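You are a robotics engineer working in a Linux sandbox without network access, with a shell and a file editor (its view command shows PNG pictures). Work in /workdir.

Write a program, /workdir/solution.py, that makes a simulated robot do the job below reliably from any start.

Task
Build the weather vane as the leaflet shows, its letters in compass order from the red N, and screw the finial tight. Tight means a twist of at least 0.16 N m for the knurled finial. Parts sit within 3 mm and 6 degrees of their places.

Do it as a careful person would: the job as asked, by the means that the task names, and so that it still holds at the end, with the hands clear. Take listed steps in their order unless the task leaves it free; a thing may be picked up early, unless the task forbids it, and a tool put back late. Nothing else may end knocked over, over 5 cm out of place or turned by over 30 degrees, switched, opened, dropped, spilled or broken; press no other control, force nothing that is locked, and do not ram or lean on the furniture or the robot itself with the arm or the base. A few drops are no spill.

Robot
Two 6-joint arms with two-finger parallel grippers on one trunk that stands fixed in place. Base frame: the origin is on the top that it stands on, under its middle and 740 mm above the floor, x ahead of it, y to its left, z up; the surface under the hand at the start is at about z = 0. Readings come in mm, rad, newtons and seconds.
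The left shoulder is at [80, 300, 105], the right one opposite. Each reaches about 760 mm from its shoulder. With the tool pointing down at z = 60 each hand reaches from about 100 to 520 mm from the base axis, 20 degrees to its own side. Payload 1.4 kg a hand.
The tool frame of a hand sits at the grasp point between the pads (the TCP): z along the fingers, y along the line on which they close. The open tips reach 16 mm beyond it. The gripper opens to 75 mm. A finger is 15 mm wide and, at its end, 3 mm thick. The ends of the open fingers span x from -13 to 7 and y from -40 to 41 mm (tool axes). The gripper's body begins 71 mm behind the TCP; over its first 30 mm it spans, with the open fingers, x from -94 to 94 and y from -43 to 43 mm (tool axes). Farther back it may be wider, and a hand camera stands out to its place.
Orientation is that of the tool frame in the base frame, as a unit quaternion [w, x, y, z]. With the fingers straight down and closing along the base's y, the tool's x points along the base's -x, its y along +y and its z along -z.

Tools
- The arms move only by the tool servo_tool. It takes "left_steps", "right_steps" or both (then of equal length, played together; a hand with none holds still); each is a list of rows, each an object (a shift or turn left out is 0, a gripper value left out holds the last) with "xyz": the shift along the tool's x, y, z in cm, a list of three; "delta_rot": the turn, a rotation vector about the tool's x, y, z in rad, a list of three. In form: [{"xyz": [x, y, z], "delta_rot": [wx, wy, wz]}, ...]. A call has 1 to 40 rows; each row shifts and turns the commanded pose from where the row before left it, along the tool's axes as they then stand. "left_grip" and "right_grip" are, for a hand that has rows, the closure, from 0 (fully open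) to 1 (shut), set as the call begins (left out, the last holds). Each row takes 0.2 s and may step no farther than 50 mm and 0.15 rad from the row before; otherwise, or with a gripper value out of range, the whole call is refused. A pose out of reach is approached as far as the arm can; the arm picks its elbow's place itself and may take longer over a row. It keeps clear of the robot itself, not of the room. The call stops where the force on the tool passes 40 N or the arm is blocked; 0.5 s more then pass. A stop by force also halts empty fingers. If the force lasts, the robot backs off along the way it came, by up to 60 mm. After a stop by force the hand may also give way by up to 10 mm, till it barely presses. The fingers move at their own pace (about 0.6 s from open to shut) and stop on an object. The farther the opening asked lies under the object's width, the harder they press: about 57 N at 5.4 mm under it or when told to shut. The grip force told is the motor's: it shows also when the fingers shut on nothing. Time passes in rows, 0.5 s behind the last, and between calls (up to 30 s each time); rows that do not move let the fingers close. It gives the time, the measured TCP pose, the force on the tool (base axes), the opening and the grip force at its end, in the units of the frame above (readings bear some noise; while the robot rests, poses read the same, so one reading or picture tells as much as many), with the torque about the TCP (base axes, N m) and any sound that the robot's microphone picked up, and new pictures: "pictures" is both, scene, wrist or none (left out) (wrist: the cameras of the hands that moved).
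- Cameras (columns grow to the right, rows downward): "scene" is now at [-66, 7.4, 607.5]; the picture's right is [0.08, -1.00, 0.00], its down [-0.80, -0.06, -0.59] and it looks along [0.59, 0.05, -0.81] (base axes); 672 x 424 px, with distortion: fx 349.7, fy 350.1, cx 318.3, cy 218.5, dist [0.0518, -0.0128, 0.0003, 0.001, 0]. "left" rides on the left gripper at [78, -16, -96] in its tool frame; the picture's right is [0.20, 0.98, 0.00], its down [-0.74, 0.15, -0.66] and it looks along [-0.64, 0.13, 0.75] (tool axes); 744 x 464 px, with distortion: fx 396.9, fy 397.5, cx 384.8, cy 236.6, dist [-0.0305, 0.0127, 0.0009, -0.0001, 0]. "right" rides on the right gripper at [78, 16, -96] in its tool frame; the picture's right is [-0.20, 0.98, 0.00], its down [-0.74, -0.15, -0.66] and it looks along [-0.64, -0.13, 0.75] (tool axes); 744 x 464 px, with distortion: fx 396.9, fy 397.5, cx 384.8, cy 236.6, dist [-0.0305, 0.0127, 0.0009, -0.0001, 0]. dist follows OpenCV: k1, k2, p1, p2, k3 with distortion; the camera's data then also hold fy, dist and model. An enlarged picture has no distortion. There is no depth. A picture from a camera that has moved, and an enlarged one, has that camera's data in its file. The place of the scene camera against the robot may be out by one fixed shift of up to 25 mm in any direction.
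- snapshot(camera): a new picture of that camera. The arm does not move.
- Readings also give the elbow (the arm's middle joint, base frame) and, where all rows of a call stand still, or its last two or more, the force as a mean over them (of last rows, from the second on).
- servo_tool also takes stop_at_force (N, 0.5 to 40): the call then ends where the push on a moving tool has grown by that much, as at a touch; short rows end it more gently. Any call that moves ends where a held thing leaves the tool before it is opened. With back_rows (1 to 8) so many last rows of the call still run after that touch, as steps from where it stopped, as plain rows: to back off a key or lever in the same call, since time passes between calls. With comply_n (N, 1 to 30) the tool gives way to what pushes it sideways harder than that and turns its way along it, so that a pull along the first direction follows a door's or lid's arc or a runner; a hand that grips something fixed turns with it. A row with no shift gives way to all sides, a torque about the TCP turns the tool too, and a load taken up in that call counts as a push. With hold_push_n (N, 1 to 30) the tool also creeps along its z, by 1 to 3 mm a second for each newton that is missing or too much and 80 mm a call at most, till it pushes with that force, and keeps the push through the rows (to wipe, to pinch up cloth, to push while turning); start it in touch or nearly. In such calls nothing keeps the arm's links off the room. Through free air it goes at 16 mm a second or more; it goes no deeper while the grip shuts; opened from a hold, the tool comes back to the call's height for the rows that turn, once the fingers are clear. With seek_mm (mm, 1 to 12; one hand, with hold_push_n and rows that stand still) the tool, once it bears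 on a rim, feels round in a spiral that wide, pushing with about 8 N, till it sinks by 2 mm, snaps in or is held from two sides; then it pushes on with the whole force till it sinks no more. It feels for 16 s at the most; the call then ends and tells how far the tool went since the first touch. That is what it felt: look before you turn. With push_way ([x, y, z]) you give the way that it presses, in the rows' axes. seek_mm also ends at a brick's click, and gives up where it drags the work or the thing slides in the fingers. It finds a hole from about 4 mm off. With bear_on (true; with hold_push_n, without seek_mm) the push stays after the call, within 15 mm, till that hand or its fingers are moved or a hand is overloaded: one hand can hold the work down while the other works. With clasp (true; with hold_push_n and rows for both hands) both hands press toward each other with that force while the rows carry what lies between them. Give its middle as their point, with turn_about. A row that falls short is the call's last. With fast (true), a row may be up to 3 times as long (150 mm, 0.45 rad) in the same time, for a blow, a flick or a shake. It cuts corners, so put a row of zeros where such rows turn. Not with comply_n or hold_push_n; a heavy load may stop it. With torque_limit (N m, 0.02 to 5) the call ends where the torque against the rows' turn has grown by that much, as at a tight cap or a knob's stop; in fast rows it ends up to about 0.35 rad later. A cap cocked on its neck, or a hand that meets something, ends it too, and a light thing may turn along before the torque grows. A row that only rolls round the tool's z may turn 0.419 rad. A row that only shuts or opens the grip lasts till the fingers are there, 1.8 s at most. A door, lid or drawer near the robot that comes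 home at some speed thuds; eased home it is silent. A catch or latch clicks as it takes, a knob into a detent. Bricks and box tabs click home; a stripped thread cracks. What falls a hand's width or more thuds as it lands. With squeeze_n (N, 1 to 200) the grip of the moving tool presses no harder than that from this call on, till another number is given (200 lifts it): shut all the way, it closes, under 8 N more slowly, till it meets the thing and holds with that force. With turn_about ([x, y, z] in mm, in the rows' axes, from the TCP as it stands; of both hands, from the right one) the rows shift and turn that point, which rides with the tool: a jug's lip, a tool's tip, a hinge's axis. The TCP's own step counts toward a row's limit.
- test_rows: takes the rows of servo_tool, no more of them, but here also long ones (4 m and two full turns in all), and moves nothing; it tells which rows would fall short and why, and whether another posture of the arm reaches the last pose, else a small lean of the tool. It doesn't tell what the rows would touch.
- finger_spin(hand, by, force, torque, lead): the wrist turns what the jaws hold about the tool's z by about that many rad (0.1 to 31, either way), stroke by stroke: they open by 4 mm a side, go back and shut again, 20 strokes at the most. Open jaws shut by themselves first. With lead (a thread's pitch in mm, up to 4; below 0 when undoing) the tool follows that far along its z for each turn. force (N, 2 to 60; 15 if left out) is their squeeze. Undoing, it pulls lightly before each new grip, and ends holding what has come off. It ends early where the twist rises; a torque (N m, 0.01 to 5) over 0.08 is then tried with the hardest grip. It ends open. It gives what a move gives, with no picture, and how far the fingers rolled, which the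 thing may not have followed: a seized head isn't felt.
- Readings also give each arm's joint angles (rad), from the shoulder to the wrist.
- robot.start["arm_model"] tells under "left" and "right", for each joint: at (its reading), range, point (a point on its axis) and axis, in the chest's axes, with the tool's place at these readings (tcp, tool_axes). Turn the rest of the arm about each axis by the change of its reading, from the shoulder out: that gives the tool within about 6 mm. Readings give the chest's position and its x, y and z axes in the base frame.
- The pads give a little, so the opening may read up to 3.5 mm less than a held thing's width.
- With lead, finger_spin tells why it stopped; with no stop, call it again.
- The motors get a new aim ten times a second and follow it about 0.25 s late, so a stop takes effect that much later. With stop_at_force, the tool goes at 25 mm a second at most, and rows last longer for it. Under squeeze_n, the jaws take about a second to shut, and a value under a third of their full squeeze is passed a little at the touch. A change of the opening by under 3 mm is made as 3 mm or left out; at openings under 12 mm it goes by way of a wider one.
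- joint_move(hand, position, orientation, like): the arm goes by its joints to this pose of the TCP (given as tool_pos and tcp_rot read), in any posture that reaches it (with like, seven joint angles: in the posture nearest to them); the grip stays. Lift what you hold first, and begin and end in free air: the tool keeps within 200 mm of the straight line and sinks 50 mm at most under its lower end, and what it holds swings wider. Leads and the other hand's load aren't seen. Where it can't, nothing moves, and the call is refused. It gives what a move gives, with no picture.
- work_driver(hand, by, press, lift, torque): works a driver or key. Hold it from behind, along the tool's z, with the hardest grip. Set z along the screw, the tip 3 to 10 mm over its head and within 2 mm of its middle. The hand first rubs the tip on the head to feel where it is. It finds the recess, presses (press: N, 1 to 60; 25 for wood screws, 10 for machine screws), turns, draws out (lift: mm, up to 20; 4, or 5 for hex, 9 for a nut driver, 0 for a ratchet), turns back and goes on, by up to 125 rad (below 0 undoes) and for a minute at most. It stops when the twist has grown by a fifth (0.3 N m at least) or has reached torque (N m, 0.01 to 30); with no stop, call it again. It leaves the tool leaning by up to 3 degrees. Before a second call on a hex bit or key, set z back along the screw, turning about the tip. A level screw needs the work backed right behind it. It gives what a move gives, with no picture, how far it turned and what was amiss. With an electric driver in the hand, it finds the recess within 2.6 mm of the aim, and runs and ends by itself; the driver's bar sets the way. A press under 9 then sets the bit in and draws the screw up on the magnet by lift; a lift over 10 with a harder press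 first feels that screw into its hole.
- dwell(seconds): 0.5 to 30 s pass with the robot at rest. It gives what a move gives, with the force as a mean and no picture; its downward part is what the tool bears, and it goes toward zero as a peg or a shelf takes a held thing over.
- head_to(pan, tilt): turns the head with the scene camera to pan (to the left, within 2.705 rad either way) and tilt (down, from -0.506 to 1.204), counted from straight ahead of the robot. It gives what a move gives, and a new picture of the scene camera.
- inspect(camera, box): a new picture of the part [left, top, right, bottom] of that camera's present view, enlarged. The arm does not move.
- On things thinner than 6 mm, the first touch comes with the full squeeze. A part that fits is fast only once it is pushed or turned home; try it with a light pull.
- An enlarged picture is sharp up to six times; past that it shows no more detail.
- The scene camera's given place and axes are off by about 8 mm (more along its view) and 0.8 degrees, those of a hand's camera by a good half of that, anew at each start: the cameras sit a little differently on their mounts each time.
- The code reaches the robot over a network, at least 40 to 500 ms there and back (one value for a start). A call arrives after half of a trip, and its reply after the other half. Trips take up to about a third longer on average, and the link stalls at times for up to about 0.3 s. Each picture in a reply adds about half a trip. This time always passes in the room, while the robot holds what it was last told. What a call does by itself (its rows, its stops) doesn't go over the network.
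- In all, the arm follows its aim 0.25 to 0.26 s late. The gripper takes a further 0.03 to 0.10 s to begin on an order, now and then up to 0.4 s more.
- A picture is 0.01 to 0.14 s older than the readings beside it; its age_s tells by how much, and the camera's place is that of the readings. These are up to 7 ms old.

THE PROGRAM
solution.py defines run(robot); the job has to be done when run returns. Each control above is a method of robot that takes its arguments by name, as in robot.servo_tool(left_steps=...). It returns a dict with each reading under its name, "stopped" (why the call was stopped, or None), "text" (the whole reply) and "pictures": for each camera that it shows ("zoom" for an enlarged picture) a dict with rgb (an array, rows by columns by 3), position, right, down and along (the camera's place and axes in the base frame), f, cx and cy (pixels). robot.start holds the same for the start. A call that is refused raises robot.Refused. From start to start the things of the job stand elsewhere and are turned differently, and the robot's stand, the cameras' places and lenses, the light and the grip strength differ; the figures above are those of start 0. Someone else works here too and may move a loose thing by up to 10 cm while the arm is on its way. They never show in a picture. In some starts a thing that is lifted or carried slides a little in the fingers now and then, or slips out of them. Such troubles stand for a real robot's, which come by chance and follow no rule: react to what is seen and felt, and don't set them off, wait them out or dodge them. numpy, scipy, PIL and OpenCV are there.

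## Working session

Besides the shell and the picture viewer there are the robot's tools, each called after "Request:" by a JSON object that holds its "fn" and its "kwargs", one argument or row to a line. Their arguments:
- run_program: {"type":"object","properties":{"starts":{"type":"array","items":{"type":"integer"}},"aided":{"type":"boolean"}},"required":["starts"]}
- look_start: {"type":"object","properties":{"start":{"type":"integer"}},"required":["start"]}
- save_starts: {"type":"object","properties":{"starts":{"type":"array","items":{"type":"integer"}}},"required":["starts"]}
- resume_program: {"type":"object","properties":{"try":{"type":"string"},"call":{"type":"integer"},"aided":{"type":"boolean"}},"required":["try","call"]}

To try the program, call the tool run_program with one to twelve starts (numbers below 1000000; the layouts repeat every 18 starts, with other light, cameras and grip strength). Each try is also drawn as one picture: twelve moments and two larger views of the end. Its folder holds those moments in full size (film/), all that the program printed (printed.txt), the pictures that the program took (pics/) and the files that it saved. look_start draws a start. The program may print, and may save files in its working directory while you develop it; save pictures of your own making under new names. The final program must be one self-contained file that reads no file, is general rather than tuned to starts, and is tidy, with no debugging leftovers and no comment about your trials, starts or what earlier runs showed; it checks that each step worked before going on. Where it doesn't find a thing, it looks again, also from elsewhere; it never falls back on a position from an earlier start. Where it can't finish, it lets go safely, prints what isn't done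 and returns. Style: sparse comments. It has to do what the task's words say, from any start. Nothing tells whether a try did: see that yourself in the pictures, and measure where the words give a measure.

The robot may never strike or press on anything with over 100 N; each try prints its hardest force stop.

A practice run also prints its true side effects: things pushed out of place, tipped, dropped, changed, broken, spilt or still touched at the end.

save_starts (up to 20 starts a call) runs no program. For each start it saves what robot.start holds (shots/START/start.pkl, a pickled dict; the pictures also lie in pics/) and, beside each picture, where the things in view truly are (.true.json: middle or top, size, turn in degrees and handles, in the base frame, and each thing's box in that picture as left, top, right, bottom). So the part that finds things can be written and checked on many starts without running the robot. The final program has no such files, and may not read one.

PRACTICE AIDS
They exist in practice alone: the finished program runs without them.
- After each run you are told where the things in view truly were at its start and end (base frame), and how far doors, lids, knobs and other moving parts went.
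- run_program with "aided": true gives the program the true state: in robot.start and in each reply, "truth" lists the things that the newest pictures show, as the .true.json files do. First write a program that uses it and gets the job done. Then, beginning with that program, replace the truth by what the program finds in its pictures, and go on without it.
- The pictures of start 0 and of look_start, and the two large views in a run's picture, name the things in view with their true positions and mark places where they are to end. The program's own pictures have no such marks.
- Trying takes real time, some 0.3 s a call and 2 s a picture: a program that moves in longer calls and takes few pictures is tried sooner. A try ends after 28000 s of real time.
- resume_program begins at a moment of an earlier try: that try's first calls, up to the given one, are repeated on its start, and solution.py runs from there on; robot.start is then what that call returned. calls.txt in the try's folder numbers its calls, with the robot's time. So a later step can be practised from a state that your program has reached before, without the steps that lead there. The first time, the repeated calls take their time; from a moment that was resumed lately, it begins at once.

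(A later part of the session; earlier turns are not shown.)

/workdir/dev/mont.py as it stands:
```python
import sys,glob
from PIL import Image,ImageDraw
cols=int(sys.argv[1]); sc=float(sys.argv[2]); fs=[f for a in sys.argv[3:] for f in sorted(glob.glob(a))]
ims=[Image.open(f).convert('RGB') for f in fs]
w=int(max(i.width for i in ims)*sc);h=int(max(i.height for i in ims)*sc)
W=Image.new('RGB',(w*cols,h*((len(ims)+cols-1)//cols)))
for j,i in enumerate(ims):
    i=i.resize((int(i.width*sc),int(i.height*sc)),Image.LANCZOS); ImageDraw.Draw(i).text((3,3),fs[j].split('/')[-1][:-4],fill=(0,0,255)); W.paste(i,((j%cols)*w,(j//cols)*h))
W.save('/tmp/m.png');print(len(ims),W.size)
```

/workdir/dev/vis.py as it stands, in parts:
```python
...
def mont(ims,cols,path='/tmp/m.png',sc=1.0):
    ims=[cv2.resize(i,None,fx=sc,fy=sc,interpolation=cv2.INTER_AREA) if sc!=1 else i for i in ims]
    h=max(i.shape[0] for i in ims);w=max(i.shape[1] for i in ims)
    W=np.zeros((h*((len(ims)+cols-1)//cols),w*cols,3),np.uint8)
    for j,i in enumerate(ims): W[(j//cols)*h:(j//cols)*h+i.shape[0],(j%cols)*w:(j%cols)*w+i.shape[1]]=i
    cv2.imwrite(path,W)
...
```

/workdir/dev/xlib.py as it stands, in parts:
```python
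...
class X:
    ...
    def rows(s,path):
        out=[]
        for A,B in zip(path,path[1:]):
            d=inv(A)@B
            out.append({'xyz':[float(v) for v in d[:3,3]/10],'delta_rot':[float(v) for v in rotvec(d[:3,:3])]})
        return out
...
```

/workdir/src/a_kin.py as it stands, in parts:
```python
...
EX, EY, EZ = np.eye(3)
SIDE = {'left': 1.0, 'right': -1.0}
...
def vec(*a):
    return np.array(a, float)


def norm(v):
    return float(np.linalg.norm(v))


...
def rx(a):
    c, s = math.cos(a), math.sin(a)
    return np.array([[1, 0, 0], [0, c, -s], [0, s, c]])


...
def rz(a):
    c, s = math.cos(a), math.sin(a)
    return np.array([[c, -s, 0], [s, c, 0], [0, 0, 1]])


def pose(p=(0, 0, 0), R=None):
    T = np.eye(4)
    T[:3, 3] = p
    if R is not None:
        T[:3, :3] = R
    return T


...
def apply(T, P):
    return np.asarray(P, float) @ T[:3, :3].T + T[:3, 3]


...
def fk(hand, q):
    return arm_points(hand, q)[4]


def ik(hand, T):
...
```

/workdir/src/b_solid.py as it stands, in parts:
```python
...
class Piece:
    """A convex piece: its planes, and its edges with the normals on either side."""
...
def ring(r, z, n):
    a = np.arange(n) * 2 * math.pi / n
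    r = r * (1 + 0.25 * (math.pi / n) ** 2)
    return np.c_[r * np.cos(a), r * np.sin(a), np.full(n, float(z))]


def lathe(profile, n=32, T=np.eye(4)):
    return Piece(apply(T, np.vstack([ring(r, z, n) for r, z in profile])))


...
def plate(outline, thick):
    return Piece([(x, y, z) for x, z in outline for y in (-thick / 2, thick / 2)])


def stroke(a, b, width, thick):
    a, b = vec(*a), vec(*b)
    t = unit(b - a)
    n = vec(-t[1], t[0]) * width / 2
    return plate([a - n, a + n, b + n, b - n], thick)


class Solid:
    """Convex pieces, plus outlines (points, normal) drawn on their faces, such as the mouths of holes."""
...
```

View /tmp/m.png

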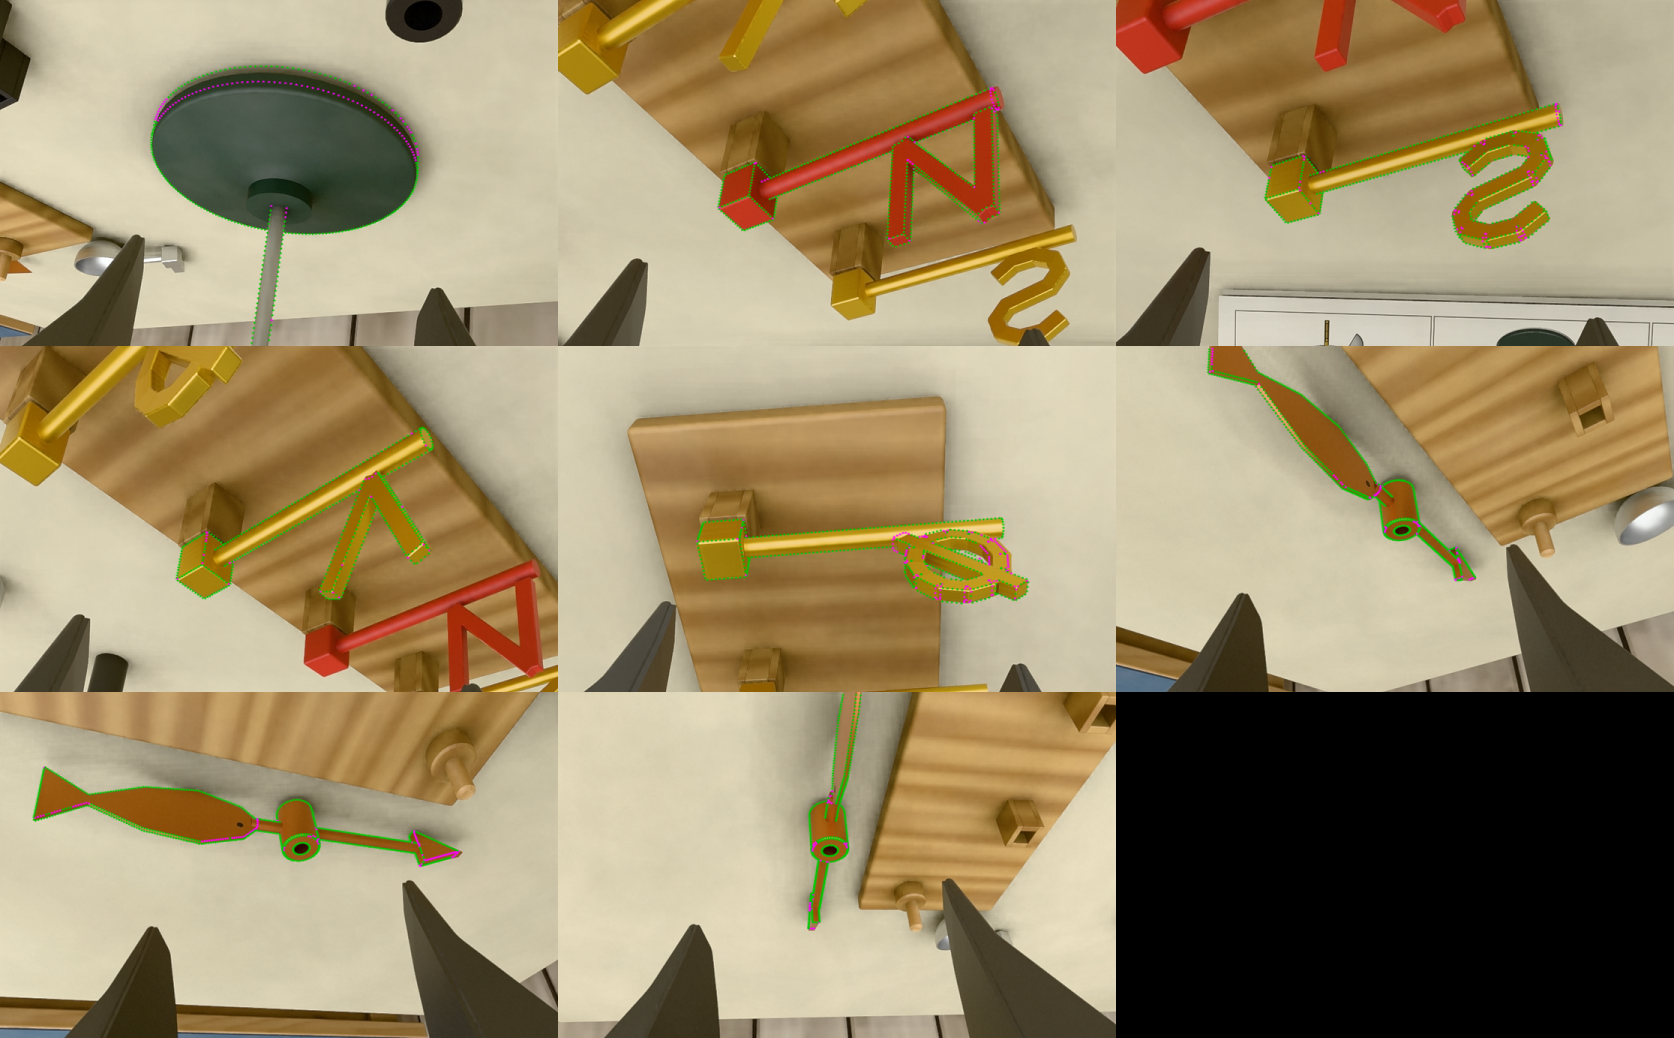

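```bash
cd /workdir; cat > src/c_parts.py <<'EOF'


# ---------------------------------------------------------------- the parts (mm; origin on the bore or peg, at the seat)

MAST_TOP, COLLAR, BORE = 252.0, 26.0, 4.4
HUB_HEIGHT, SOCKET_R, PEG = 22.0, 21.3, 18.0
RACK_SEAT, RACK_X, RACK_PITCH = 32.0, -25.0, 64.0


def drum(r, z0, z1, bevel=0.6, n=40):
    return lathe([(r - bevel, z0), (r, z0 + bevel), (r, z1 - bevel), (r - bevel, z1)], n)


def square(centre, width):
    return np.array([(-1, -1, 0), (1, -1, 0), (1, 1, 0), (-1, 1, 0)]) * width / 2 + centre


def beads(a, b, r):
    """Balls (x, y, z, radius) along a line: the shape that is kept clear of."""
    n = int(norm(vec(*b) - a) / max(r, 4.0)) + 2
    return np.c_[np.linspace(a, b, n), np.full(n, float(r))]


def bore_marks(height):
    return [(ring(BORE, height, 24), EZ), (ring(BORE, 0, 24), -EZ)]


def pegged(width):
    peg = Piece([(x * w, y * w, z) for x in (-1, 1) for y in (-1, 1) for w, z in ((4, 0), (4, 2 - PEG), (2.5, -PEG))])
    return [box((0, 0, 7), vec(width, width, 14)), peg], [beads((0, 0, 6.5), (0, 0, 7.5), 7.5), beads((0, 0, -4), (0, 0, -14), 4.6)]


class Kind:
    def __init__(self, name, colour, pieces, balls, marks=(), step=1.2):
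        self.name, self.colour = name, colour
        self.solid = Solid(pieces, marks, step)
        self.balls = np.vstack(balls).astype(float)


def make_sleeve(name, colour, height):
    return Kind(name, colour, [drum(9, 0, height)], [beads((0, 0, 8), (0, 0, height - 8), 9.5)], bore_marks(height))


def make_hub(name, colour, ways):
    turns = [rz(k * 2 * math.pi / ways) for k in range(ways)]
    pieces = [drum(14.5, 0, HUB_HEIGHT)] + [box(R @ vec(SOCKET_R, 0, 11), vec(14.6, 14.6, HUB_HEIGHT), R) for R in turns]
    marks = bore_marks(HUB_HEIGHT) + [(square(vec(SOCKET_R, 0, HUB_HEIGHT), 8.7) @ R.T, EZ) for R in turns]
    balls = [beads(R @ vec(r, 0, 7), R @ vec(r, 0, 15), 8.3) for R in turns for r in (7, SOCKET_R)]
    return Kind(name, colour, pieces, balls, marks)


def make_letter(name, colour, *lines):
    pieces, balls = pegged(12.6)
    pieces.append(rod(6.3, 85, 7, 3))
    balls.append(beads((10, 0, 7), (82, 0, 7), 3))
    for line in lines:
        for a, b in zip(line, line[1:]):
            pieces.append(stroke(a, b, 5, 4))
            balls.append(beads((a[0], 0, a[1]), (b[0], 0, b[1]), 2.8))
    return Kind(name, colour, pieces, balls)


def make_cup():
    pieces, balls = pegged(12.3)
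    bowl = pose((56.8, 3, 7), rx(math.pi / 2))
    pieces += [rod(6.1, 36.3, 7, 3), lathe([(21 * math.cos(a), 21 * math.sin(a)) for a in np.linspace(0, 1.5, 9)], 32, bowl)]
    balls += [beads((9, 0, 7), (36, 0, 7), 3), [(56.8, -6, 7, 12)],
              np.c_[apply(bowl, ring(16.5, 4, 14)), np.full(14, 5)], np.c_[apply(bowl, ring(11, 11, 8)), np.full(8, 5.5)]]
    return Kind('wind cup', 'steel', pieces, balls, [(apply(bowl, ring(19.9, 0, 40)), EY)])


def make_fish():
    def both(points):
        return [(x, 13 + s * z) for x, z in points for s in (1, -1)]

    pieces = [drum(10, 0, 26), rod(-24, 77, 13, 3), plate(both([(77, 12), (106, 0.1)]), 5),
              plate(both([(-23.5, 3), (-31, 11), (-53, 18), (-79.5, 14), (-104, 2.7)]), 1.8),
              plate(both([(-104, 2.7), (-124, 17)]), 1.8)]
    balls = [beads((0, 0, 8), (0, 0, 18), 10.5), beads((-120, 0, 13), (-13, 0, 13), 3), beads((13, 0, 13), (103, 0, 13), 3)]
    for s in (1, -1):
        for line in ([(-32, 8), (-53, 15), (-79, 11), (-97, 3)], [(-111, 4), (-122, 14)], [(79, 9), (95, 2)]):
            balls += [beads((a[0], 0, 13 + s * a[1]), (b[0], 0, 13 + s * b[1]), 3) for a, b in zip(line, line[1:])]
    return Kind('fish pointer', 'copper', pieces, balls, bore_marks(26), 1.6)


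def make_finial():
    pieces = [drum(8, 0, 5, 0.5, 32), lathe([(13.4, 5.4), (14, 6), (14, 15.8), (13.4, 16.4), (5, 19)], 40),
              lathe([(5, 19), (3.2, 22.3)], 20), lathe([(3.2, 22.3), (6.1, 25), (6.7, 27), (6, 29), (2.8, 34.2)], 20),
              lathe([(2.8, 34.2), (0.9, 42)], 12)]
    balls = [np.c_[ring(8.5, 11, 10), np.full(10, 6)], [(0, 0, 7, 8), (0, 0, 27, 7), (0, 0, 34, 3), (0, 0, 39, 3)]]
    return Kind('finial', 'brass', pieces, balls, [(ring(4.3, 0, 24), -EZ)], 1.0)


def make_foot():
    pieces = [lathe([(68, 0), (68, 8), (66, 10), (16, 18)], 96), lathe([(16, 18), (16, COLLAR)], 40),
              lathe([(4, COLLAR), (4, 241), (3.8, 241.5), (3.8, 250.8), (2.9, MAST_TOP)], 24)]
    balls = [np.c_[ring(r, z, n), np.full(n, 9)] for r, z, n in ((60, 3, 36), (45, 5, 24), (30, 7, 16), (9, 18, 6))]
    return Kind('foot', 'dark', pieces, balls + [beads((0, 0, COLLAR), (0, 0, MAST_TOP - 3), 4.2)], step=2.0)


def board_balls(length, width=100.0):
    return [beads((x, 6 - length / 2, 5), (x, length / 2 - 6, 5), 8.0) for x in np.linspace(6 - width / 2, width / 2 - 6, 8)]


def make_letter_rack():
    ys = RACK_PITCH * (np.arange(4) - 1.5)
    pieces = [box((0, 0, 6), vec(100, 250, 12))] + [box((RACK_X, y, 22), vec(14.6, 14.6, 20)) for y in ys]
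    return Kind('letter rack', 'wood', pieces, board_balls(250) + [beads((RACK_X, y, 16), (RACK_X, y, 24), 8.5) for y in ys], step=2.5)


S_HALF = [(10.5, 11), (4.4, 15.5), (-3.7, 15.5), (-10, 12), (-11, 6.5), (-7.5, 2)]
LONG_SLEEVE, BRASS_SLEEVE = make_sleeve('long sleeve', 'dark', 50), make_sleeve('brass sleeve', 'brass', 40)
HUB4, HUB3 = make_hub('four-way hub', 'dark', 4), make_hub('three-way hub', 'steel', 3)
CUP, FISH, FINIAL, FOOT, LETTER_RACK = make_cup(), make_fish(), make_finial(), make_foot(), make_letter_rack()
# clockwise as seen from above
LETTERS = [make_letter('north letter', 'red', [(57.7, 44.6), (57.7, 11.8), (82.3, 44.6), (82.3, 11.8)]),
           make_letter('east letter', 'brass', [(67.7 + 11.8 * math.cos(a), 28 + 16 * math.sin(a)) for a in np.arange(13) * math.pi / 6],
                       [(53.4, 10.8), (82, 45.2)]),
           make_letter('south letter', 'brass', [(69 + x, 28.3 + z) for x, z in S_HALF + [(-x, -z) for x, z in S_HALF[::-1]]]),
           make_letter('west letter', 'brass', [(55.2, 44.6), (68.7, 12.2), (82.2, 44.6)])]
EOF
cat > dev/e6.py <<'EOF'
def run(robot):
    x=X(robot)
    a={}
    for h in SIDE:
        q0=ik(h,x.cmd[h]); q1=vec(q0[0],-0.35,1.7,1.25,0,0); q2=vec(1.55*SIDE[h],-0.35,1.7,1.25,0,0)
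        P=[fk(h,q0+(q1-q0)*t) for t in np.linspace(0,1,12)]+[fk(h,q1+(q2-q1)*t) for t in np.linspace(0,1,14)[1:]]
        a[h+'_steps']=x.rows(P)
    r=robot.servo_tool(**a)
    full=robot.head_to(pan=0.0,tilt=0.95)
    tiles=[robot.inspect(camera='scene',box=[x0,y0,x0+232,y0+146])['pictures']['zoom'] for y0 in (0,139,278) for x0 in (0,220,440)]
    wr=[robot.snapshot(camera=h)['pictures'][h] for h in SIDE]
    pickle.dump((robot.start,r,full,tiles,wr),open('survey.pkl','wb'))
EOF
cat src/a_kin.py dev/xlib.py dev/e6.py > solution.py; UPTO=d python3 -c "
import time;t=time.time()
exec(open('dev/vis.py').read());print(time.time()-t)"
```

```text
0.4456942081451416
```

Request:
{"fn": "run_program", "kwargs": {
  "starts": [0,1,2,3,4,5,6,7,8,9,10,11],
  "aided": true
}}

```text
start 0: the program ran to its end; ended at 11 s after 13 calls; force stops 0; side effects: none; picture: runs/010_start0/film.png
truly, at the start (base frame, mm): weather vane foot middle [394.0, 93.0, 126.0], turned 110.0 degrees; long sleeve middle [373.0, 213.0, 25.0], turned 117.0 degrees; four-way hub middle [595.0, 72.0, 11.0], turned 19.0 degrees; north letter middle [393.0, 380.0, 44.0], turned 67.0 degrees; east letter middle [275.0, 430.0, 44.0], turned 67.0 degrees; south letter middle [452.0, 356.0, 44.0], turned 67.0 degrees; west letter middle [334.0, 405.0, 44.0], turned 67.0 degrees; long sleeve middle [152.0, 165.0, 25.0], turned -125.0 degrees; three-way hub middle [186.0, 92.0, 11.0], turned -77.0 degrees; wind cup middle [329.0, -304.0, 9.0], turned -79.0 degrees; wind cup middle [266.0, -49.0, 9.0], turned -25.0 degrees; wind cup middle [476.0, -160.0, 29.0], turned -133.0 degrees; brass sleeve middle [518.0, 103.0, 20.0], turned -14.0 degrees; copper fish pointer middle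 [524.0, -289.0, 16.0], turned 171.0 degrees; knurled finial middle [109.0, -124.0, 14.0], turned 162.0 degrees; letter rack middle [356.0, 375.0, 16.0], turned 67.0 degrees
truly, at the end (base frame, mm): weather vane foot middle [394.0, 93.0, 126.0], turned 110.0 degrees; long sleeve middle [373.0, 213.0, 25.0], turned 117.0 degrees; four-way hub middle [595.0, 72.0, 11.0], turned 19.0 degrees; north letter middle [393.0, 380.0, 44.0], turned 67.0 degrees; east letter middle [275.0, 430.0, 44.0], turned 67.0 degrees; south letter middle [452.0, 356.0, 44.0], turned 67.0 degrees; west letter middle [334.0, 405.0, 44.0], turned 67.0 degrees; long sleeve middle [152.0, 165.0, 25.0], turned -125.0 degrees; three-way hub middle [186.0, 92.0, 11.0], turned -77.0 degrees; wind cup middle [329.0, -304.0, 9.0], turned -79.0 degrees; wind cup middle [266.0, -49.0, 9.0], turned -25.0 degrees; wind cup middle [476.0, -160.0, 29.0], turned -133.0 degrees; brass sleeve middle [518.0, 103.0, 20.0], turned -14.0 degrees; copper fish pointer middle [524.0, -289.0, 16.0], turned 171.0 degrees; knurled finial middle [109.0, -124.0, 14.0], turned 162.0 degrees; letter rack middle [356.0, 375.0, 16.0], turned 67.0 degrees

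start 1: the program ran to its end; ended at 15 s after 13 calls; force stops 0; side effects: none; picture: runs/010_start1/film.png
truly, at the start (base frame, mm): weather vane foot middle [380.0, 16.0, 126.0], turned -83.0 degrees; long sleeve middle [546.0, -42.0, 25.0], turned -59.0 degrees; four-way hub middle [183.0, 66.0, 11.0], turned 79.0 degrees; north letter middle [383.0, 338.0, 44.0], turned 58.0 degrees; east letter middle [274.0, 406.0, 44.0], turned 58.0 degrees; south letter middle [437.0, 304.0, 44.0], turned 58.0 degrees; west letter middle [328.0, 372.0, 44.0], turned 58.0 degrees; long sleeve middle [610.0, 50.0, 25.0], turned -78.0 degrees; three-way hub middle [330.0, -156.0, 11.0], turned 75.0 degrees; wind cup middle [526.0, -270.0, 23.0], turned 36.0 degrees; wind cup middle [252.0, -292.0, 9.0], turned 91.0 degrees; wind cup middle [371.0, 152.0, 9.0], turned 149.0 degrees; brass sleeve middle [243.0, 32.0, 20.0], turned -160.0 degrees; copper fish pointer middle [501.0, 5.0, 16.0], turned 89.0 degrees; knurled finial middle [260.0, 171.0, 14.0], turned -2.0 degrees; wind cup rack middle [418.0, -266.0, 22.0], turned -91.0 degrees
truly, at the end (base frame, mm): weather vane foot middle [380.0, 16.0, 126.0], turned -83.0 degrees; long sleeve middle [546.0, -42.0, 25.0], turned -59.0 degrees; four-way hub middle [183.0, 66.0, 11.0], turned 79.0 degrees; north letter middle [383.0, 338.0, 44.0], turned 58.0 degrees; east letter middle [274.0, 406.0, 44.0], turned 58.0 degrees; south letter middle [437.0, 304.0, 44.0], turned 58.0 degrees; west letter middle [328.0, 372.0, 44.0], turned 58.0 degrees; long sleeve middle [610.0, 50.0, 25.0], turned -78.0 degrees; three-way hub middle [330.0, -156.0, 11.0], turned 75.0 degrees; wind cup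 middle [526.0, -270.0, 23.0], turned 36.0 degrees; wind cup middle [252.0, -292.0, 9.0], turned 91.0 degrees; wind cup middle [371.0, 152.0, 9.0], turned 149.0 degrees; brass sleeve middle [243.0, 32.0, 20.0], turned -160.0 degrees; copper fish pointer middle [501.0, 5.0, 16.0], turned 89.0 degrees; knurled finial middle [260.0, 171.0, 14.0], turned -2.0 degrees; letter rack middle [345.0, 338.0, 16.0], turned 58.0 degrees

start 2: the program ran to its end; ended at 8 s after 13 calls; force stops 0; side effects: none; picture: runs/010_start2/film.png
truly, at the start (base frame, mm): weather vane foot middle [220.0, 79.0, 126.0], turned 122.0 degrees; long sleeve middle [249.0, -65.0, 25.0], turned 91.0 degrees; four-way hub middle [562.0, 59.0, 11.0], turned 18.0 degrees; north letter middle [371.0, 322.0, 44.0], turned 89.0 degrees; east letter middle [243.0, 324.0, 44.0], turned 89.0 degrees; south letter middle [435.0, 321.0, 44.0], turned 89.0 degrees; west letter middle [307.0, 323.0, 44.0], turned 89.0 degrees; long sleeve middle [410.0, 140.0, 25.0], turned -177.0 degrees; three-way hub middle [231.0, -359.0, 11.0], turned -49.0 degrees; wind cup middle [243.0, -160.0, 9.0], turned 57.0 degrees; wind cup middle [407.0, -31.0, 9.0], turned -142.0 degrees; wind cup middle [360.0, -206.0, 29.0], turned -99.0 degrees; brass sleeve middle [325.0, -49.0, 20.0], turned 81.0 degrees; copper fish pointer middle [525.0, -214.0, 16.0], turned 73.0 degrees; knurled finial middle [376.0, 183.0, 14.0], turned 3.0 degrees; letter rack middle [338.0, 303.0, 16.0], turned 89.0 degrees
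truly, at the end (base frame, mm): weather vane foot middle [220.0, 79.0, 126.0], turned 122.0 degrees; long sleeve middle [249.0, -65.0, 25.0], turned 91.0 degrees; four-way hub middle [562.0, 59.0, 11.0], turned 18.0 degrees; north letter middle [371.0, 322.0, 44.0], turned 89.0 degrees; east letter middle [243.0, 324.0, 44.0], turned 89.0 degrees; south letter middle [435.0, 321.0, 44.0], turned 89.0 degrees; west letter middle [307.0, 323.0, 44.0], turned 89.0 degrees; long sleeve middle [410.0, 140.0, 25.0], turned -177.0 degrees; three-way hub middle [231.0, -359.0, 11.0], turned -49.0 degrees; wind cup middle [243.0, -160.0, 9.0], turned 57.0 degrees; wind cup middle [407.0, -31.0, 9.0], turned -142.0 degrees; wind cup middle [360.0, -206.0, 29.0], turned -99.0 degrees; brass sleeve middle [325.0, -49.0, 20.0], turned 81.0 degrees; copper fish pointer middle [525.0, -214.0, 16.0], turned 73.0 degrees; knurled finial middle [376.0, 183.0, 14.0], turned 3.0 degrees; letter rack middle [338.0, 303.0, 16.0], turned 89.0 degrees

start 3: the program ran to its end; ended at 9 s after 13 calls; force stops 0; side effects: none; picture: runs/010_start3/film.png
truly, at the start (base frame, mm): weather vane foot middle [334.0, 30.0, 126.0], turned -83.0 degrees; long sleeve middle [226.0, 144.0, 25.0], turned -114.0 degrees; four-way hub middle [80.0, 95.0, 11.0], turned -176.0 degrees; north letter middle [305.0, 360.0, 44.0], turned 84.0 degrees; east letter middle [177.0, 372.0, 44.0], turned 84.0 degrees; south letter middle [368.0, 353.0, 44.0], turned 84.0 degrees; west letter middle [241.0, 366.0, 44.0], turned 84.0 degrees; long sleeve middle [561.0, 122.0, 25.0], turned -25.0 degrees; three-way hub middle [380.0, 169.0, 11.0], turned -69.0 degrees; wind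 cup middle [212.0, -249.0, 9.0], turned -136.0 degrees; wind cup middle [192.0, -116.0, 9.0], turned -146.0 degrees; wind cup middle [494.0, -96.0, 9.0], turned 108.0 degrees; brass sleeve middle [295.0, 153.0, 20.0], turned 165.0 degrees; copper fish pointer middle [578.0, -249.0, 16.0], turned 97.0 degrees; knurled finial middle [544.0, 55.0, 14.0], turned 44.0 degrees; wind cup rack middle [380.0, -274.0, 22.0], turned -94.0 degrees
truly, at the end (base frame, mm): weather vane foot middle [334.0, 30.0, 126.0], turned -83.0 degrees; long sleeve middle [226.0, 144.0, 25.0], turned -114.0 degrees; four-way hub middle [80.0, 95.0, 11.0], turned -176.0 degrees; north letter middle [305.0, 360.0, 44.0], turned 84.0 degrees; east letter middle [177.0, 372.0, 44.0], turned 84.0 degrees; south letter middle [368.0, 353.0, 44.0], turned 84.0 degrees; west letter middle [241.0, 366.0, 44.0], turned 84.0 degrees; long sleeve middle [561.0, 122.0, 25.0], turned -25.0 degrees; three-way hub middle [380.0, 169.0, 11.0], turned -69.0 degrees; wind cup middle [212.0, -249.0, 9.0], turned -136.0 degrees; wind cup middle [192.0, -116.0, 9.0], turned -146.0 degrees; wind cup middle [494.0, -96.0, 9.0], turned 108.0 degrees; brass sleeve middle [295.0, 153.0, 20.0], turned 165.0 degrees; copper fish pointer middle [578.0, -249.0, 16.0], turned 97.0 degrees; knurled finial middle [544.0, 55.0, 14.0], turned 44.0 degrees; letter rack middle [271.0, 343.0, 16.0], turned 84.0 degrees

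start 4: the program ran to its end; ended at 10 s after 13 calls; force stops 0; side effects: none; picture: runs/010_start4/film.png
truly, at the start (base frame, mm): weather vane foot middle [516.0, -132.0, 126.0], turned 170.0 degrees; long sleeve middle [315.0, -174.0, 25.0], turned -97.0 degrees; four-way hub middle [379.0, -200.0, 11.0], turned 179.0 degrees; north letter middle [358.0, 162.0, 44.0], turned 109.0 degrees; east letter middle [237.0, 120.0, 44.0], turned 109.0 degrees; south letter middle [418.0, 183.0, 44.0], turned 109.0 degrees; west letter middle [297.0, 141.0, 44.0], turned 109.0 degrees; long sleeve middle [415.0, -17.0, 25.0], turned 124.0 degrees; three-way hub middle [327.0, -46.0, 11.0], turned 56.0 degrees; wind cup middle [263.0, -431.0, 9.0], turned 73.0 degrees; wind cup middle [207.0, -56.0, 9.0], turned -157.0 degrees; wind cup middle [572.0, -320.0, 9.0], turned -119.0 degrees; brass sleeve middle [253.0, -213.0, 20.0], turned 79.0 degrees; copper fish pointer middle [453.0, -452.0, 16.0], turned 0.0 degrees; knurled finial middle [172.0, -302.0, 14.0], turned 7.0 degrees; wind cup rack middle [413.0, -373.0, 22.0], turned -89.0 degrees
truly, at the end (base frame, mm): weather vane foot middle [516.0, -132.0, 126.0], turned 170.0 degrees; long sleeve middle [315.0, -174.0, 25.0], turned -97.0 degrees; four-way hub middle [379.0, -200.0, 11.0], turned 179.0 degrees; north letter middle [358.0, 162.0, 44.0], turned 109.0 degrees; east letter middle [237.0, 120.0, 44.0], turned 109.0 degrees; south letter middle [418.0, 183.0, 44.0], turned 109.0 degrees; west letter middle [297.0, 141.0, 44.0], turned 109.0 degrees; long sleeve middle [415.0, -17.0, 25.0], turned 124.0 degrees; three-way hub middle [327.0, -46.0, 11.0], turned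 56.0 degrees; wind cup middle [263.0, -431.0, 9.0], turned 73.0 degrees; wind cup middle [207.0, -56.0, 9.0], turned -157.0 degrees; wind cup middle [572.0, -320.0, 9.0], turned -119.0 degrees; brass sleeve middle [253.0, -213.0, 20.0], turned 79.0 degrees; copper fish pointer middle [453.0, -452.0, 16.0], turned 0.0 degrees; knurled finial middle [172.0, -302.0, 14.0], turned 7.0 degrees

start 5: the program ran to its end; ended at 8 s after 13 calls; force stops 0; side effects: none; picture: runs/010_start5/film.png
truly, at the start (base frame, mm): weather vane foot middle [340.0, 31.0, 126.0], turned -109.0 degrees; long sleeve middle [105.0, 70.0, 25.0], turned -23.0 degrees; four-way hub middle [97.0, 137.0, 11.0], turned -20.0 degrees; north letter middle [394.0, 283.0, 44.0], turned 90.0 degrees; east letter middle [266.0, 283.0, 44.0], turned 90.0 degrees; south letter middle [458.0, 282.0, 44.0], turned 90.0 degrees; west letter middle [330.0, 283.0, 44.0], turned 90.0 degrees; long sleeve middle [403.0, 184.0, 25.0], turned 4.0 degrees; three-way hub middle [167.0, -188.0, 11.0], turned -1.0 degrees; wind cup middle [462.0, -126.0, 9.0], turned 74.0 degrees; wind cup middle [342.0, -375.0, 9.0], turned 22.0 degrees; wind cup middle [424.0, -305.0, 11.0], turned -168.0 degrees; brass sleeve middle [357.0, 149.0, 20.0], turned 56.0 degrees; copper fish pointer middle [519.0, -127.0, 16.0], turned 73.0 degrees; knurled finial middle [206.0, -30.0, 14.0], turned -48.0 degrees; letter rack middle [362.0, 263.0, 16.0], turned 90.0 degrees
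truly, at the end (base frame, mm): weather vane foot middle [340.0, 31.0, 126.0], turned -109.0 degrees; long sleeve middle [105.0, 70.0, 25.0], turned -23.0 degrees; four-way hub middle [97.0, 137.0, 11.0], turned -20.0 degrees; north letter middle [394.0, 283.0, 44.0], turned 90.0 degrees; east letter middle [266.0, 283.0, 44.0], turned 90.0 degrees; south letter middle [458.0, 282.0, 44.0], turned 90.0 degrees; west letter middle [330.0, 283.0, 44.0], turned 90.0 degrees; long sleeve middle [403.0, 184.0, 25.0], turned 4.0 degrees; three-way hub middle [167.0, -188.0, 11.0], turned -1.0 degrees; wind cup middle [462.0, -126.0, 9.0], turned 74.0 degrees; wind cup middle [342.0, -375.0, 9.0], turned 22.0 degrees; wind cup middle [424.0, -305.0, 11.0], turned -168.0 degrees; brass sleeve middle [357.0, 149.0, 20.0], turned 56.0 degrees; copper fish pointer middle [519.0, -127.0, 16.0], turned 73.0 degrees; knurled finial middle [206.0, -30.0, 14.0], turned -48.0 degrees

start 6: the program ran to its end; ended at 9 s after 13 calls; force stops 0; side effects: none; picture: runs/010_start6/film.png
truly, at the start (base frame, mm): weather vane foot middle [235.0, -16.0, 126.0], turned 109.0 degrees; long sleeve middle [545.0, -100.0, 25.0], turned -105.0 degrees; four-way hub middle [370.0, 26.0, 11.0], turned 82.0 degrees; north letter middle [326.0, 203.0, 44.0], turned 91.0 degrees; east letter middle [198.0, 202.0, 44.0], turned 91.0 degrees; south letter middle [390.0, 204.0, 44.0], turned 91.0 degrees; west letter middle [262.0, 202.0, 44.0], turned 91.0 degrees; long sleeve middle [451.0, -122.0, 25.0], turned 122.0 degrees; three-way hub middle [388.0, -74.0, 11.0], turned -96.0 degrees; wind cup middle [350.0, -207.0, 9.0], turned 123.0 degrees; wind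 cup middle [176.0, -300.0, 9.0], turned -65.0 degrees; wind cup middle [459.0, -423.0, 21.0], turned -134.0 degrees; brass sleeve middle [414.0, -170.0, 20.0], turned 43.0 degrees; copper fish pointer middle [569.0, -373.0, 16.0], turned -91.0 degrees; knurled finial middle [271.0, -296.0, 14.0], turned 115.0 degrees; wind cup rack middle [426.0, -409.0, 22.0], turned -96.0 degrees
truly, at the end (base frame, mm): weather vane foot middle [235.0, -16.0, 126.0], turned 109.0 degrees; long sleeve middle [545.0, -100.0, 25.0], turned -105.0 degrees; four-way hub middle [370.0, 26.0, 11.0], turned 82.0 degrees; north letter middle [326.0, 203.0, 44.0], turned 91.0 degrees; east letter middle [198.0, 202.0, 44.0], turned 91.0 degrees; south letter middle [390.0, 204.0, 44.0], turned 91.0 degrees; west letter middle [262.0, 202.0, 44.0], turned 91.0 degrees; long sleeve middle [451.0, -122.0, 25.0], turned 122.0 degrees; three-way hub middle [388.0, -74.0, 11.0], turned -96.0 degrees; wind cup middle [350.0, -207.0, 9.0], turned 123.0 degrees; wind cup middle [176.0, -300.0, 9.0], turned -65.0 degrees; wind cup middle [459.0, -423.0, 21.0], turned -134.0 degrees; brass sleeve middle [414.0, -170.0, 20.0], turned 43.0 degrees; copper fish pointer middle [569.0, -373.0, 16.0], turned -91.0 degrees; knurled finial middle [271.0, -296.0, 14.0], turned 115.0 degrees; wind cup rack middle [426.0, -409.0, 22.0], turned -96.0 degrees

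start 7: the program ran to its end; ended at 11 s after 13 calls; force stops 0; side effects: none; picture: runs/010_start7/film.png
truly, at the start (base frame, mm): weather vane foot middle [374.0, -103.0, 126.0], turned -107.0 degrees; long sleeve middle [466.0, 69.0, 25.0], turned -110.0 degrees; four-way hub middle [404.0, 63.0, 11.0], turned 76.0 degrees; north letter middle [413.0, 270.0, 44.0], turned 95.0 degrees; east letter middle [286.0, 260.0, 44.0], turned 95.0 degrees; south letter middle [477.0, 276.0, 44.0], turned 95.0 degrees; west letter middle [350.0, 265.0, 44.0], turned 95.0 degrees; long sleeve middle [106.0, 116.0, 25.0], turned 174.0 degrees; three-way hub middle [155.0, -194.0, 11.0], turned 71.0 degrees; wind cup middle [510.0, -155.0, 9.0], turned -100.0 degrees; wind cup middle [398.0, -421.0, 12.0], turned -85.0 degrees; brass sleeve middle [189.0, -75.0, 20.0], turned 157.0 degrees; copper fish pointer middle [594.0, -321.0, 16.0], turned -62.0 degrees; knurled finial middle [231.0, 56.0, 14.0], turned -58.0 degrees; letter rack middle [383.0, 248.0, 16.0], turned 95.0 degrees; wind cup rack middle [383.0, -340.0, 22.0], turned -93.0 degrees
truly, at the end (base frame, mm): weather vane foot middle [374.0, -103.0, 126.0], turned -107.0 degrees; long sleeve middle [466.0, 69.0, 25.0], turned -110.0 degrees; four-way hub middle [404.0, 63.0, 11.0], turned 76.0 degrees; north letter middle [413.0, 270.0, 44.0], turned 95.0 degrees; east letter middle [286.0, 260.0, 44.0], turned 95.0 degrees; south letter middle [477.0, 276.0, 44.0], turned 95.0 degrees; west letter middle [350.0, 265.0, 44.0], turned 95.0 degrees; long sleeve middle [106.0, 116.0, 25.0], turned 174.0 degrees; three-way hub middle [155.0, -194.0, 11.0], turned 71.0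 degrees; wind cup middle [510.0, -155.0, 9.0], turned -100.0 degrees; wind cup middle [240.0, -426.0, 9.0], turned 69.0 degrees; wind cup middle [398.0, -421.0, 12.0], turned -85.0 degrees; brass sleeve middle [189.0, -75.0, 20.0], turned 157.0 degrees; copper fish pointer middle [594.0, -321.0, 16.0], turned -62.0 degrees; knurled finial middle [231.0, 56.0, 14.0], turned -58.0 degrees; wind cup rack middle [383.0, -340.0, 22.0], turned -93.0 degrees

start 8: the program ran to its end; ended at 8 s after 13 calls; force stops 0; side effects: none; picture: runs/010_start8/film.png
truly, at the start (base frame, mm): weather vane foot middle [291.0, 96.0, 126.0], turned -89.0 degrees; long sleeve middle [442.0, 466.0, 25.0], turned -165.0 degrees; four-way hub middle [355.0, 226.0, 11.0], turned -141.0 degrees; north letter middle [367.0, 374.0, 44.0], turned 90.0 degrees; east letter middle [239.0, 373.0, 44.0], turned 90.0 degrees; south letter middle [431.0, 374.0, 44.0], turned 90.0 degrees; west letter middle [303.0, 374.0, 44.0], turned 90.0 degrees; long sleeve middle [214.0, -13.0, 25.0], turned 113.0 degrees; three-way hub middle [232.0, 217.0, 11.0], turned -67.0 degrees; wind cup middle [335.0, -266.0, 9.0], turned 167.0 degrees; wind cup middle [145.0, 50.0, 9.0], turned 151.0 degrees; wind cup middle [426.0, 35.0, 9.0], turned -33.0 degrees; brass sleeve middle [432.0, 114.0, 20.0], turned 52.0 degrees; copper fish pointer middle [580.0, -233.0, 16.0], turned 160.0 degrees; knurled finial middle [193.0, -76.0, 14.0], turned -22.0 degrees; letter rack middle [335.0, 354.0, 16.0], turned 90.0 degrees
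truly, at the end (base frame, mm): weather vane foot middle [291.0, 96.0, 126.0], turned -89.0 degrees; long sleeve middle [442.0, 466.0, 25.0], turned -165.0 degrees; four-way hub middle [355.0, 226.0, 11.0], turned -141.0 degrees; north letter middle [367.0, 374.0, 44.0], turned 90.0 degrees; east letter middle [239.0, 373.0, 44.0], turned 90.0 degrees; south letter middle [431.0, 374.0, 44.0], turned 90.0 degrees; west letter middle [303.0, 374.0, 44.0], turned 90.0 degrees; long sleeve middle [214.0, -13.0, 25.0], turned 113.0 degrees; three-way hub middle [232.0, 217.0, 11.0], turned -67.0 degrees; wind cup middle [335.0, -266.0, 9.0], turned 167.0 degrees; wind cup middle [145.0, 50.0, 9.0], turned 151.0 degrees; wind cup middle [426.0, 35.0, 9.0], turned -33.0 degrees; brass sleeve middle [432.0, 114.0, 20.0], turned 52.0 degrees; copper fish pointer middle [580.0, -233.0, 16.0], turned 160.0 degrees; knurled finial middle [193.0, -76.0, 14.0], turned -22.0 degrees; letter rack middle [335.0, 354.0, 16.0], turned 90.0 degrees

start 9: the program ran to its end; ended at 11 s after 13 calls; force stops 0; side effects: none; picture: runs/010_start9/film.png
truly, at the start (base frame, mm): weather vane foot middle [154.0, 71.0, 126.0], turned -67.0 degrees; long sleeve middle [186.0, 230.0, 25.0], turned 58.0 degrees; four-way hub middle [327.0, 151.0, 11.0], turned -154.0 degrees; north letter middle [443.0, 287.0, 44.0], turned 82.0 degrees; east letter middle [316.0, 303.0, 44.0], turned 82.0 degrees; south letter middle [506.0, 278.0, 44.0], turned 82.0 degrees; west letter middle [379.0, 295.0, 44.0], turned 82.0 degrees; long sleeve middle [406.0, 69.0, 25.0], turned 135.0 degrees; three-way hub middle [501.0, -134.0, 11.0], turned 8.0 degrees; wind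 cup middle [452.0, -61.0, 9.0], turned -10.0 degrees; wind cup middle [241.0, -58.0, 9.0], turned 138.0 degrees; wind cup middle [348.0, -76.0, 9.0], turned 143.0 degrees; brass sleeve middle [402.0, -190.0, 20.0], turned 133.0 degrees; copper fish pointer middle [488.0, -409.0, 9.0], turned 42.0 degrees; knurled finial middle [504.0, 32.0, 14.0], turned -146.0 degrees; letter rack middle [409.0, 271.0, 16.0], turned 82.0 degrees
truly, at the end (base frame, mm): weather vane foot middle [154.0, 71.0, 126.0], turned -67.0 degrees; long sleeve middle [186.0, 230.0, 25.0], turned 58.0 degrees; four-way hub middle [327.0, 151.0, 11.0], turned -154.0 degrees; north letter middle [443.0, 287.0, 44.0], turned 82.0 degrees; east letter middle [316.0, 303.0, 44.0], turned 82.0 degrees; south letter middle [506.0, 278.0, 44.0], turned 82.0 degrees; west letter middle [379.0, 295.0, 44.0], turned 82.0 degrees; long sleeve middle [406.0, 69.0, 25.0], turned 135.0 degrees; three-way hub middle [501.0, -134.0, 11.0], turned 8.0 degrees; wind cup middle [452.0, -61.0, 9.0], turned -10.0 degrees; wind cup middle [241.0, -58.0, 9.0], turned 138.0 degrees; wind cup middle [348.0, -76.0, 9.0], turned 143.0 degrees; brass sleeve middle [402.0, -190.0, 20.0], turned 133.0 degrees; copper fish pointer middle [488.0, -409.0, 9.0], turned 42.0 degrees; knurled finial middle [504.0, 32.0, 14.0], turned -146.0 degrees

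start 10: the program ran to its end; ended at 8 s after 13 calls; force stops 0; side effects: none; picture: runs/010_start10/film.png
truly, at the start (base frame, mm): weather vane foot middle [195.0, 18.0, 126.0], turned 118.0 degrees; long sleeve middle [349.0, 51.0, 25.0], turned -91.0 degrees; four-way hub middle [142.0, 181.0, 11.0], turned -23.0 degrees; north letter middle [362.0, 229.0, 44.0], turned 98.0 degrees; east letter middle [235.0, 210.0, 44.0], turned 99.0 degrees; south letter middle [425.0, 238.0, 44.0], turned 99.0 degrees; west letter middle [298.0, 219.0, 44.0], turned 99.0 degrees; long sleeve middle [489.0, -141.0, 25.0], turned 58.0 degrees; three-way hub middle [394.0, -478.0, 11.0], turned -72.0 degrees; wind cup middle [187.0, -233.0, 9.0], turned -120.0 degrees; wind cup middle [345.0, -69.0, 9.0], turned 150.0 degrees; wind cup middle [470.0, -88.0, 9.0], turned -59.0 degrees; brass sleeve middle [314.0, -15.0, 20.0], turned -158.0 degrees; copper fish pointer middle [625.0, -311.0, 23.0], turned 3.0 degrees; knurled finial middle [181.0, -146.0, 14.0], turned 112.0 degrees; wind cup rack middle [473.0, -294.0, 22.0], turned -101.0 degrees
truly, at the end (base frame, mm): weather vane foot middle [195.0, 18.0, 126.0], turned 118.0 degrees; long sleeve middle [349.0, 51.0, 25.0], turned -91.0 degrees; four-way hub middle [142.0, 181.0, 11.0], turned -23.0 degrees; north letter middle [362.0, 229.0, 44.0], turned 98.0 degrees; east letter middle [235.0, 210.0, 44.0], turned 99.0 degrees; south letter middle [425.0, 238.0, 44.0], turned 99.0 degrees; west letter middle [298.0, 219.0, 44.0], turned 99.0 degrees; long sleeve middle [489.0, -141.0, 25.0], turned 58.0 degrees; three-way hub middle [394.0, -478.0, 11.0], turned -72.0 degrees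; wind cup middle [187.0, -233.0, 9.0], turned -120.0 degrees; wind cup middle [345.0, -69.0, 9.0], turned 150.0 degrees; wind cup middle [470.0, -88.0, 9.0], turned -59.0 degrees; brass sleeve middle [314.0, -15.0, 20.0], turned -158.0 degrees; copper fish pointer middle [625.0, -311.0, 23.0], turned 3.0 degrees; knurled finial middle [181.0, -146.0, 14.0], turned 112.0 degrees

start 11: the program ran to its end; ended at 13 s after 13 calls; force stops 0; side effects: none; picture: runs/010_start11/film.png
truly, at the start (base frame, mm): weather vane foot middle [354.0, 37.0, 126.0], turned -95.0 degrees; long sleeve middle [115.0, -74.0, 25.0], turned -60.0 degrees; four-way hub middle [393.0, 170.0, 11.0], turned -56.0 degrees; north letter middle [390.0, 318.0, 44.0], turned 83.0 degrees; east letter middle [263.0, 333.0, 44.0], turned 83.0 degrees; south letter middle [454.0, 310.0, 44.0], turned 83.0 degrees; west letter middle [327.0, 325.0, 44.0], turned 83.0 degrees; long sleeve middle [367.0, 432.0, 25.0], turned -153.0 degrees; three-way hub middle [249.0, 180.0, 11.0], turned 12.0 degrees; wind cup middle [392.0, -327.0, 9.0], turned 158.0 degrees; wind cup middle [468.0, -86.0, 9.0], turned -151.0 degrees; wind cup middle [579.0, -168.0, 9.0], turned 83.0 degrees; brass sleeve middle [460.0, -32.0, 20.0], turned 51.0 degrees; copper fish pointer middle [309.0, -103.0, 16.0], turned -19.0 degrees; knurled finial middle [535.0, -18.0, 14.0], turned -72.0 degrees; letter rack middle [356.0, 302.0, 16.0], turned 83.0 degrees
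truly, at the end (base frame, mm): weather vane foot middle [354.0, 37.0, 126.0], turned -95.0 degrees; long sleeve middle [115.0, -74.0, 25.0], turned -60.0 degrees; four-way hub middle [393.0, 170.0, 11.0], turned -56.0 degrees; north letter middle [390.0, 318.0, 44.0], turned 83.0 degrees; east letter middle [263.0, 333.0, 44.0], turned 83.0 degrees; south letter middle [454.0, 310.0, 44.0], turned 83.0 degrees; west letter middle [327.0, 325.0, 44.0], turned 83.0 degrees; long sleeve middle [367.0, 432.0, 25.0], turned -153.0 degrees; three-way hub middle [249.0, 180.0, 11.0], turned 12.0 degrees; wind cup middle [392.0, -327.0, 9.0], turned 158.0 degrees; wind cup middle [468.0, -86.0, 9.0], turned -151.0 degrees; wind cup middle [579.0, -168.0, 9.0], turned 83.0 degrees; brass sleeve middle [460.0, -32.0, 20.0], turned 51.0 degrees; copper fish pointer middle [309.0, -103.0, 16.0], turned -19.0 degrees; knurled finial middle [535.0, -18.0, 14.0], turned -72.0 degrees
```

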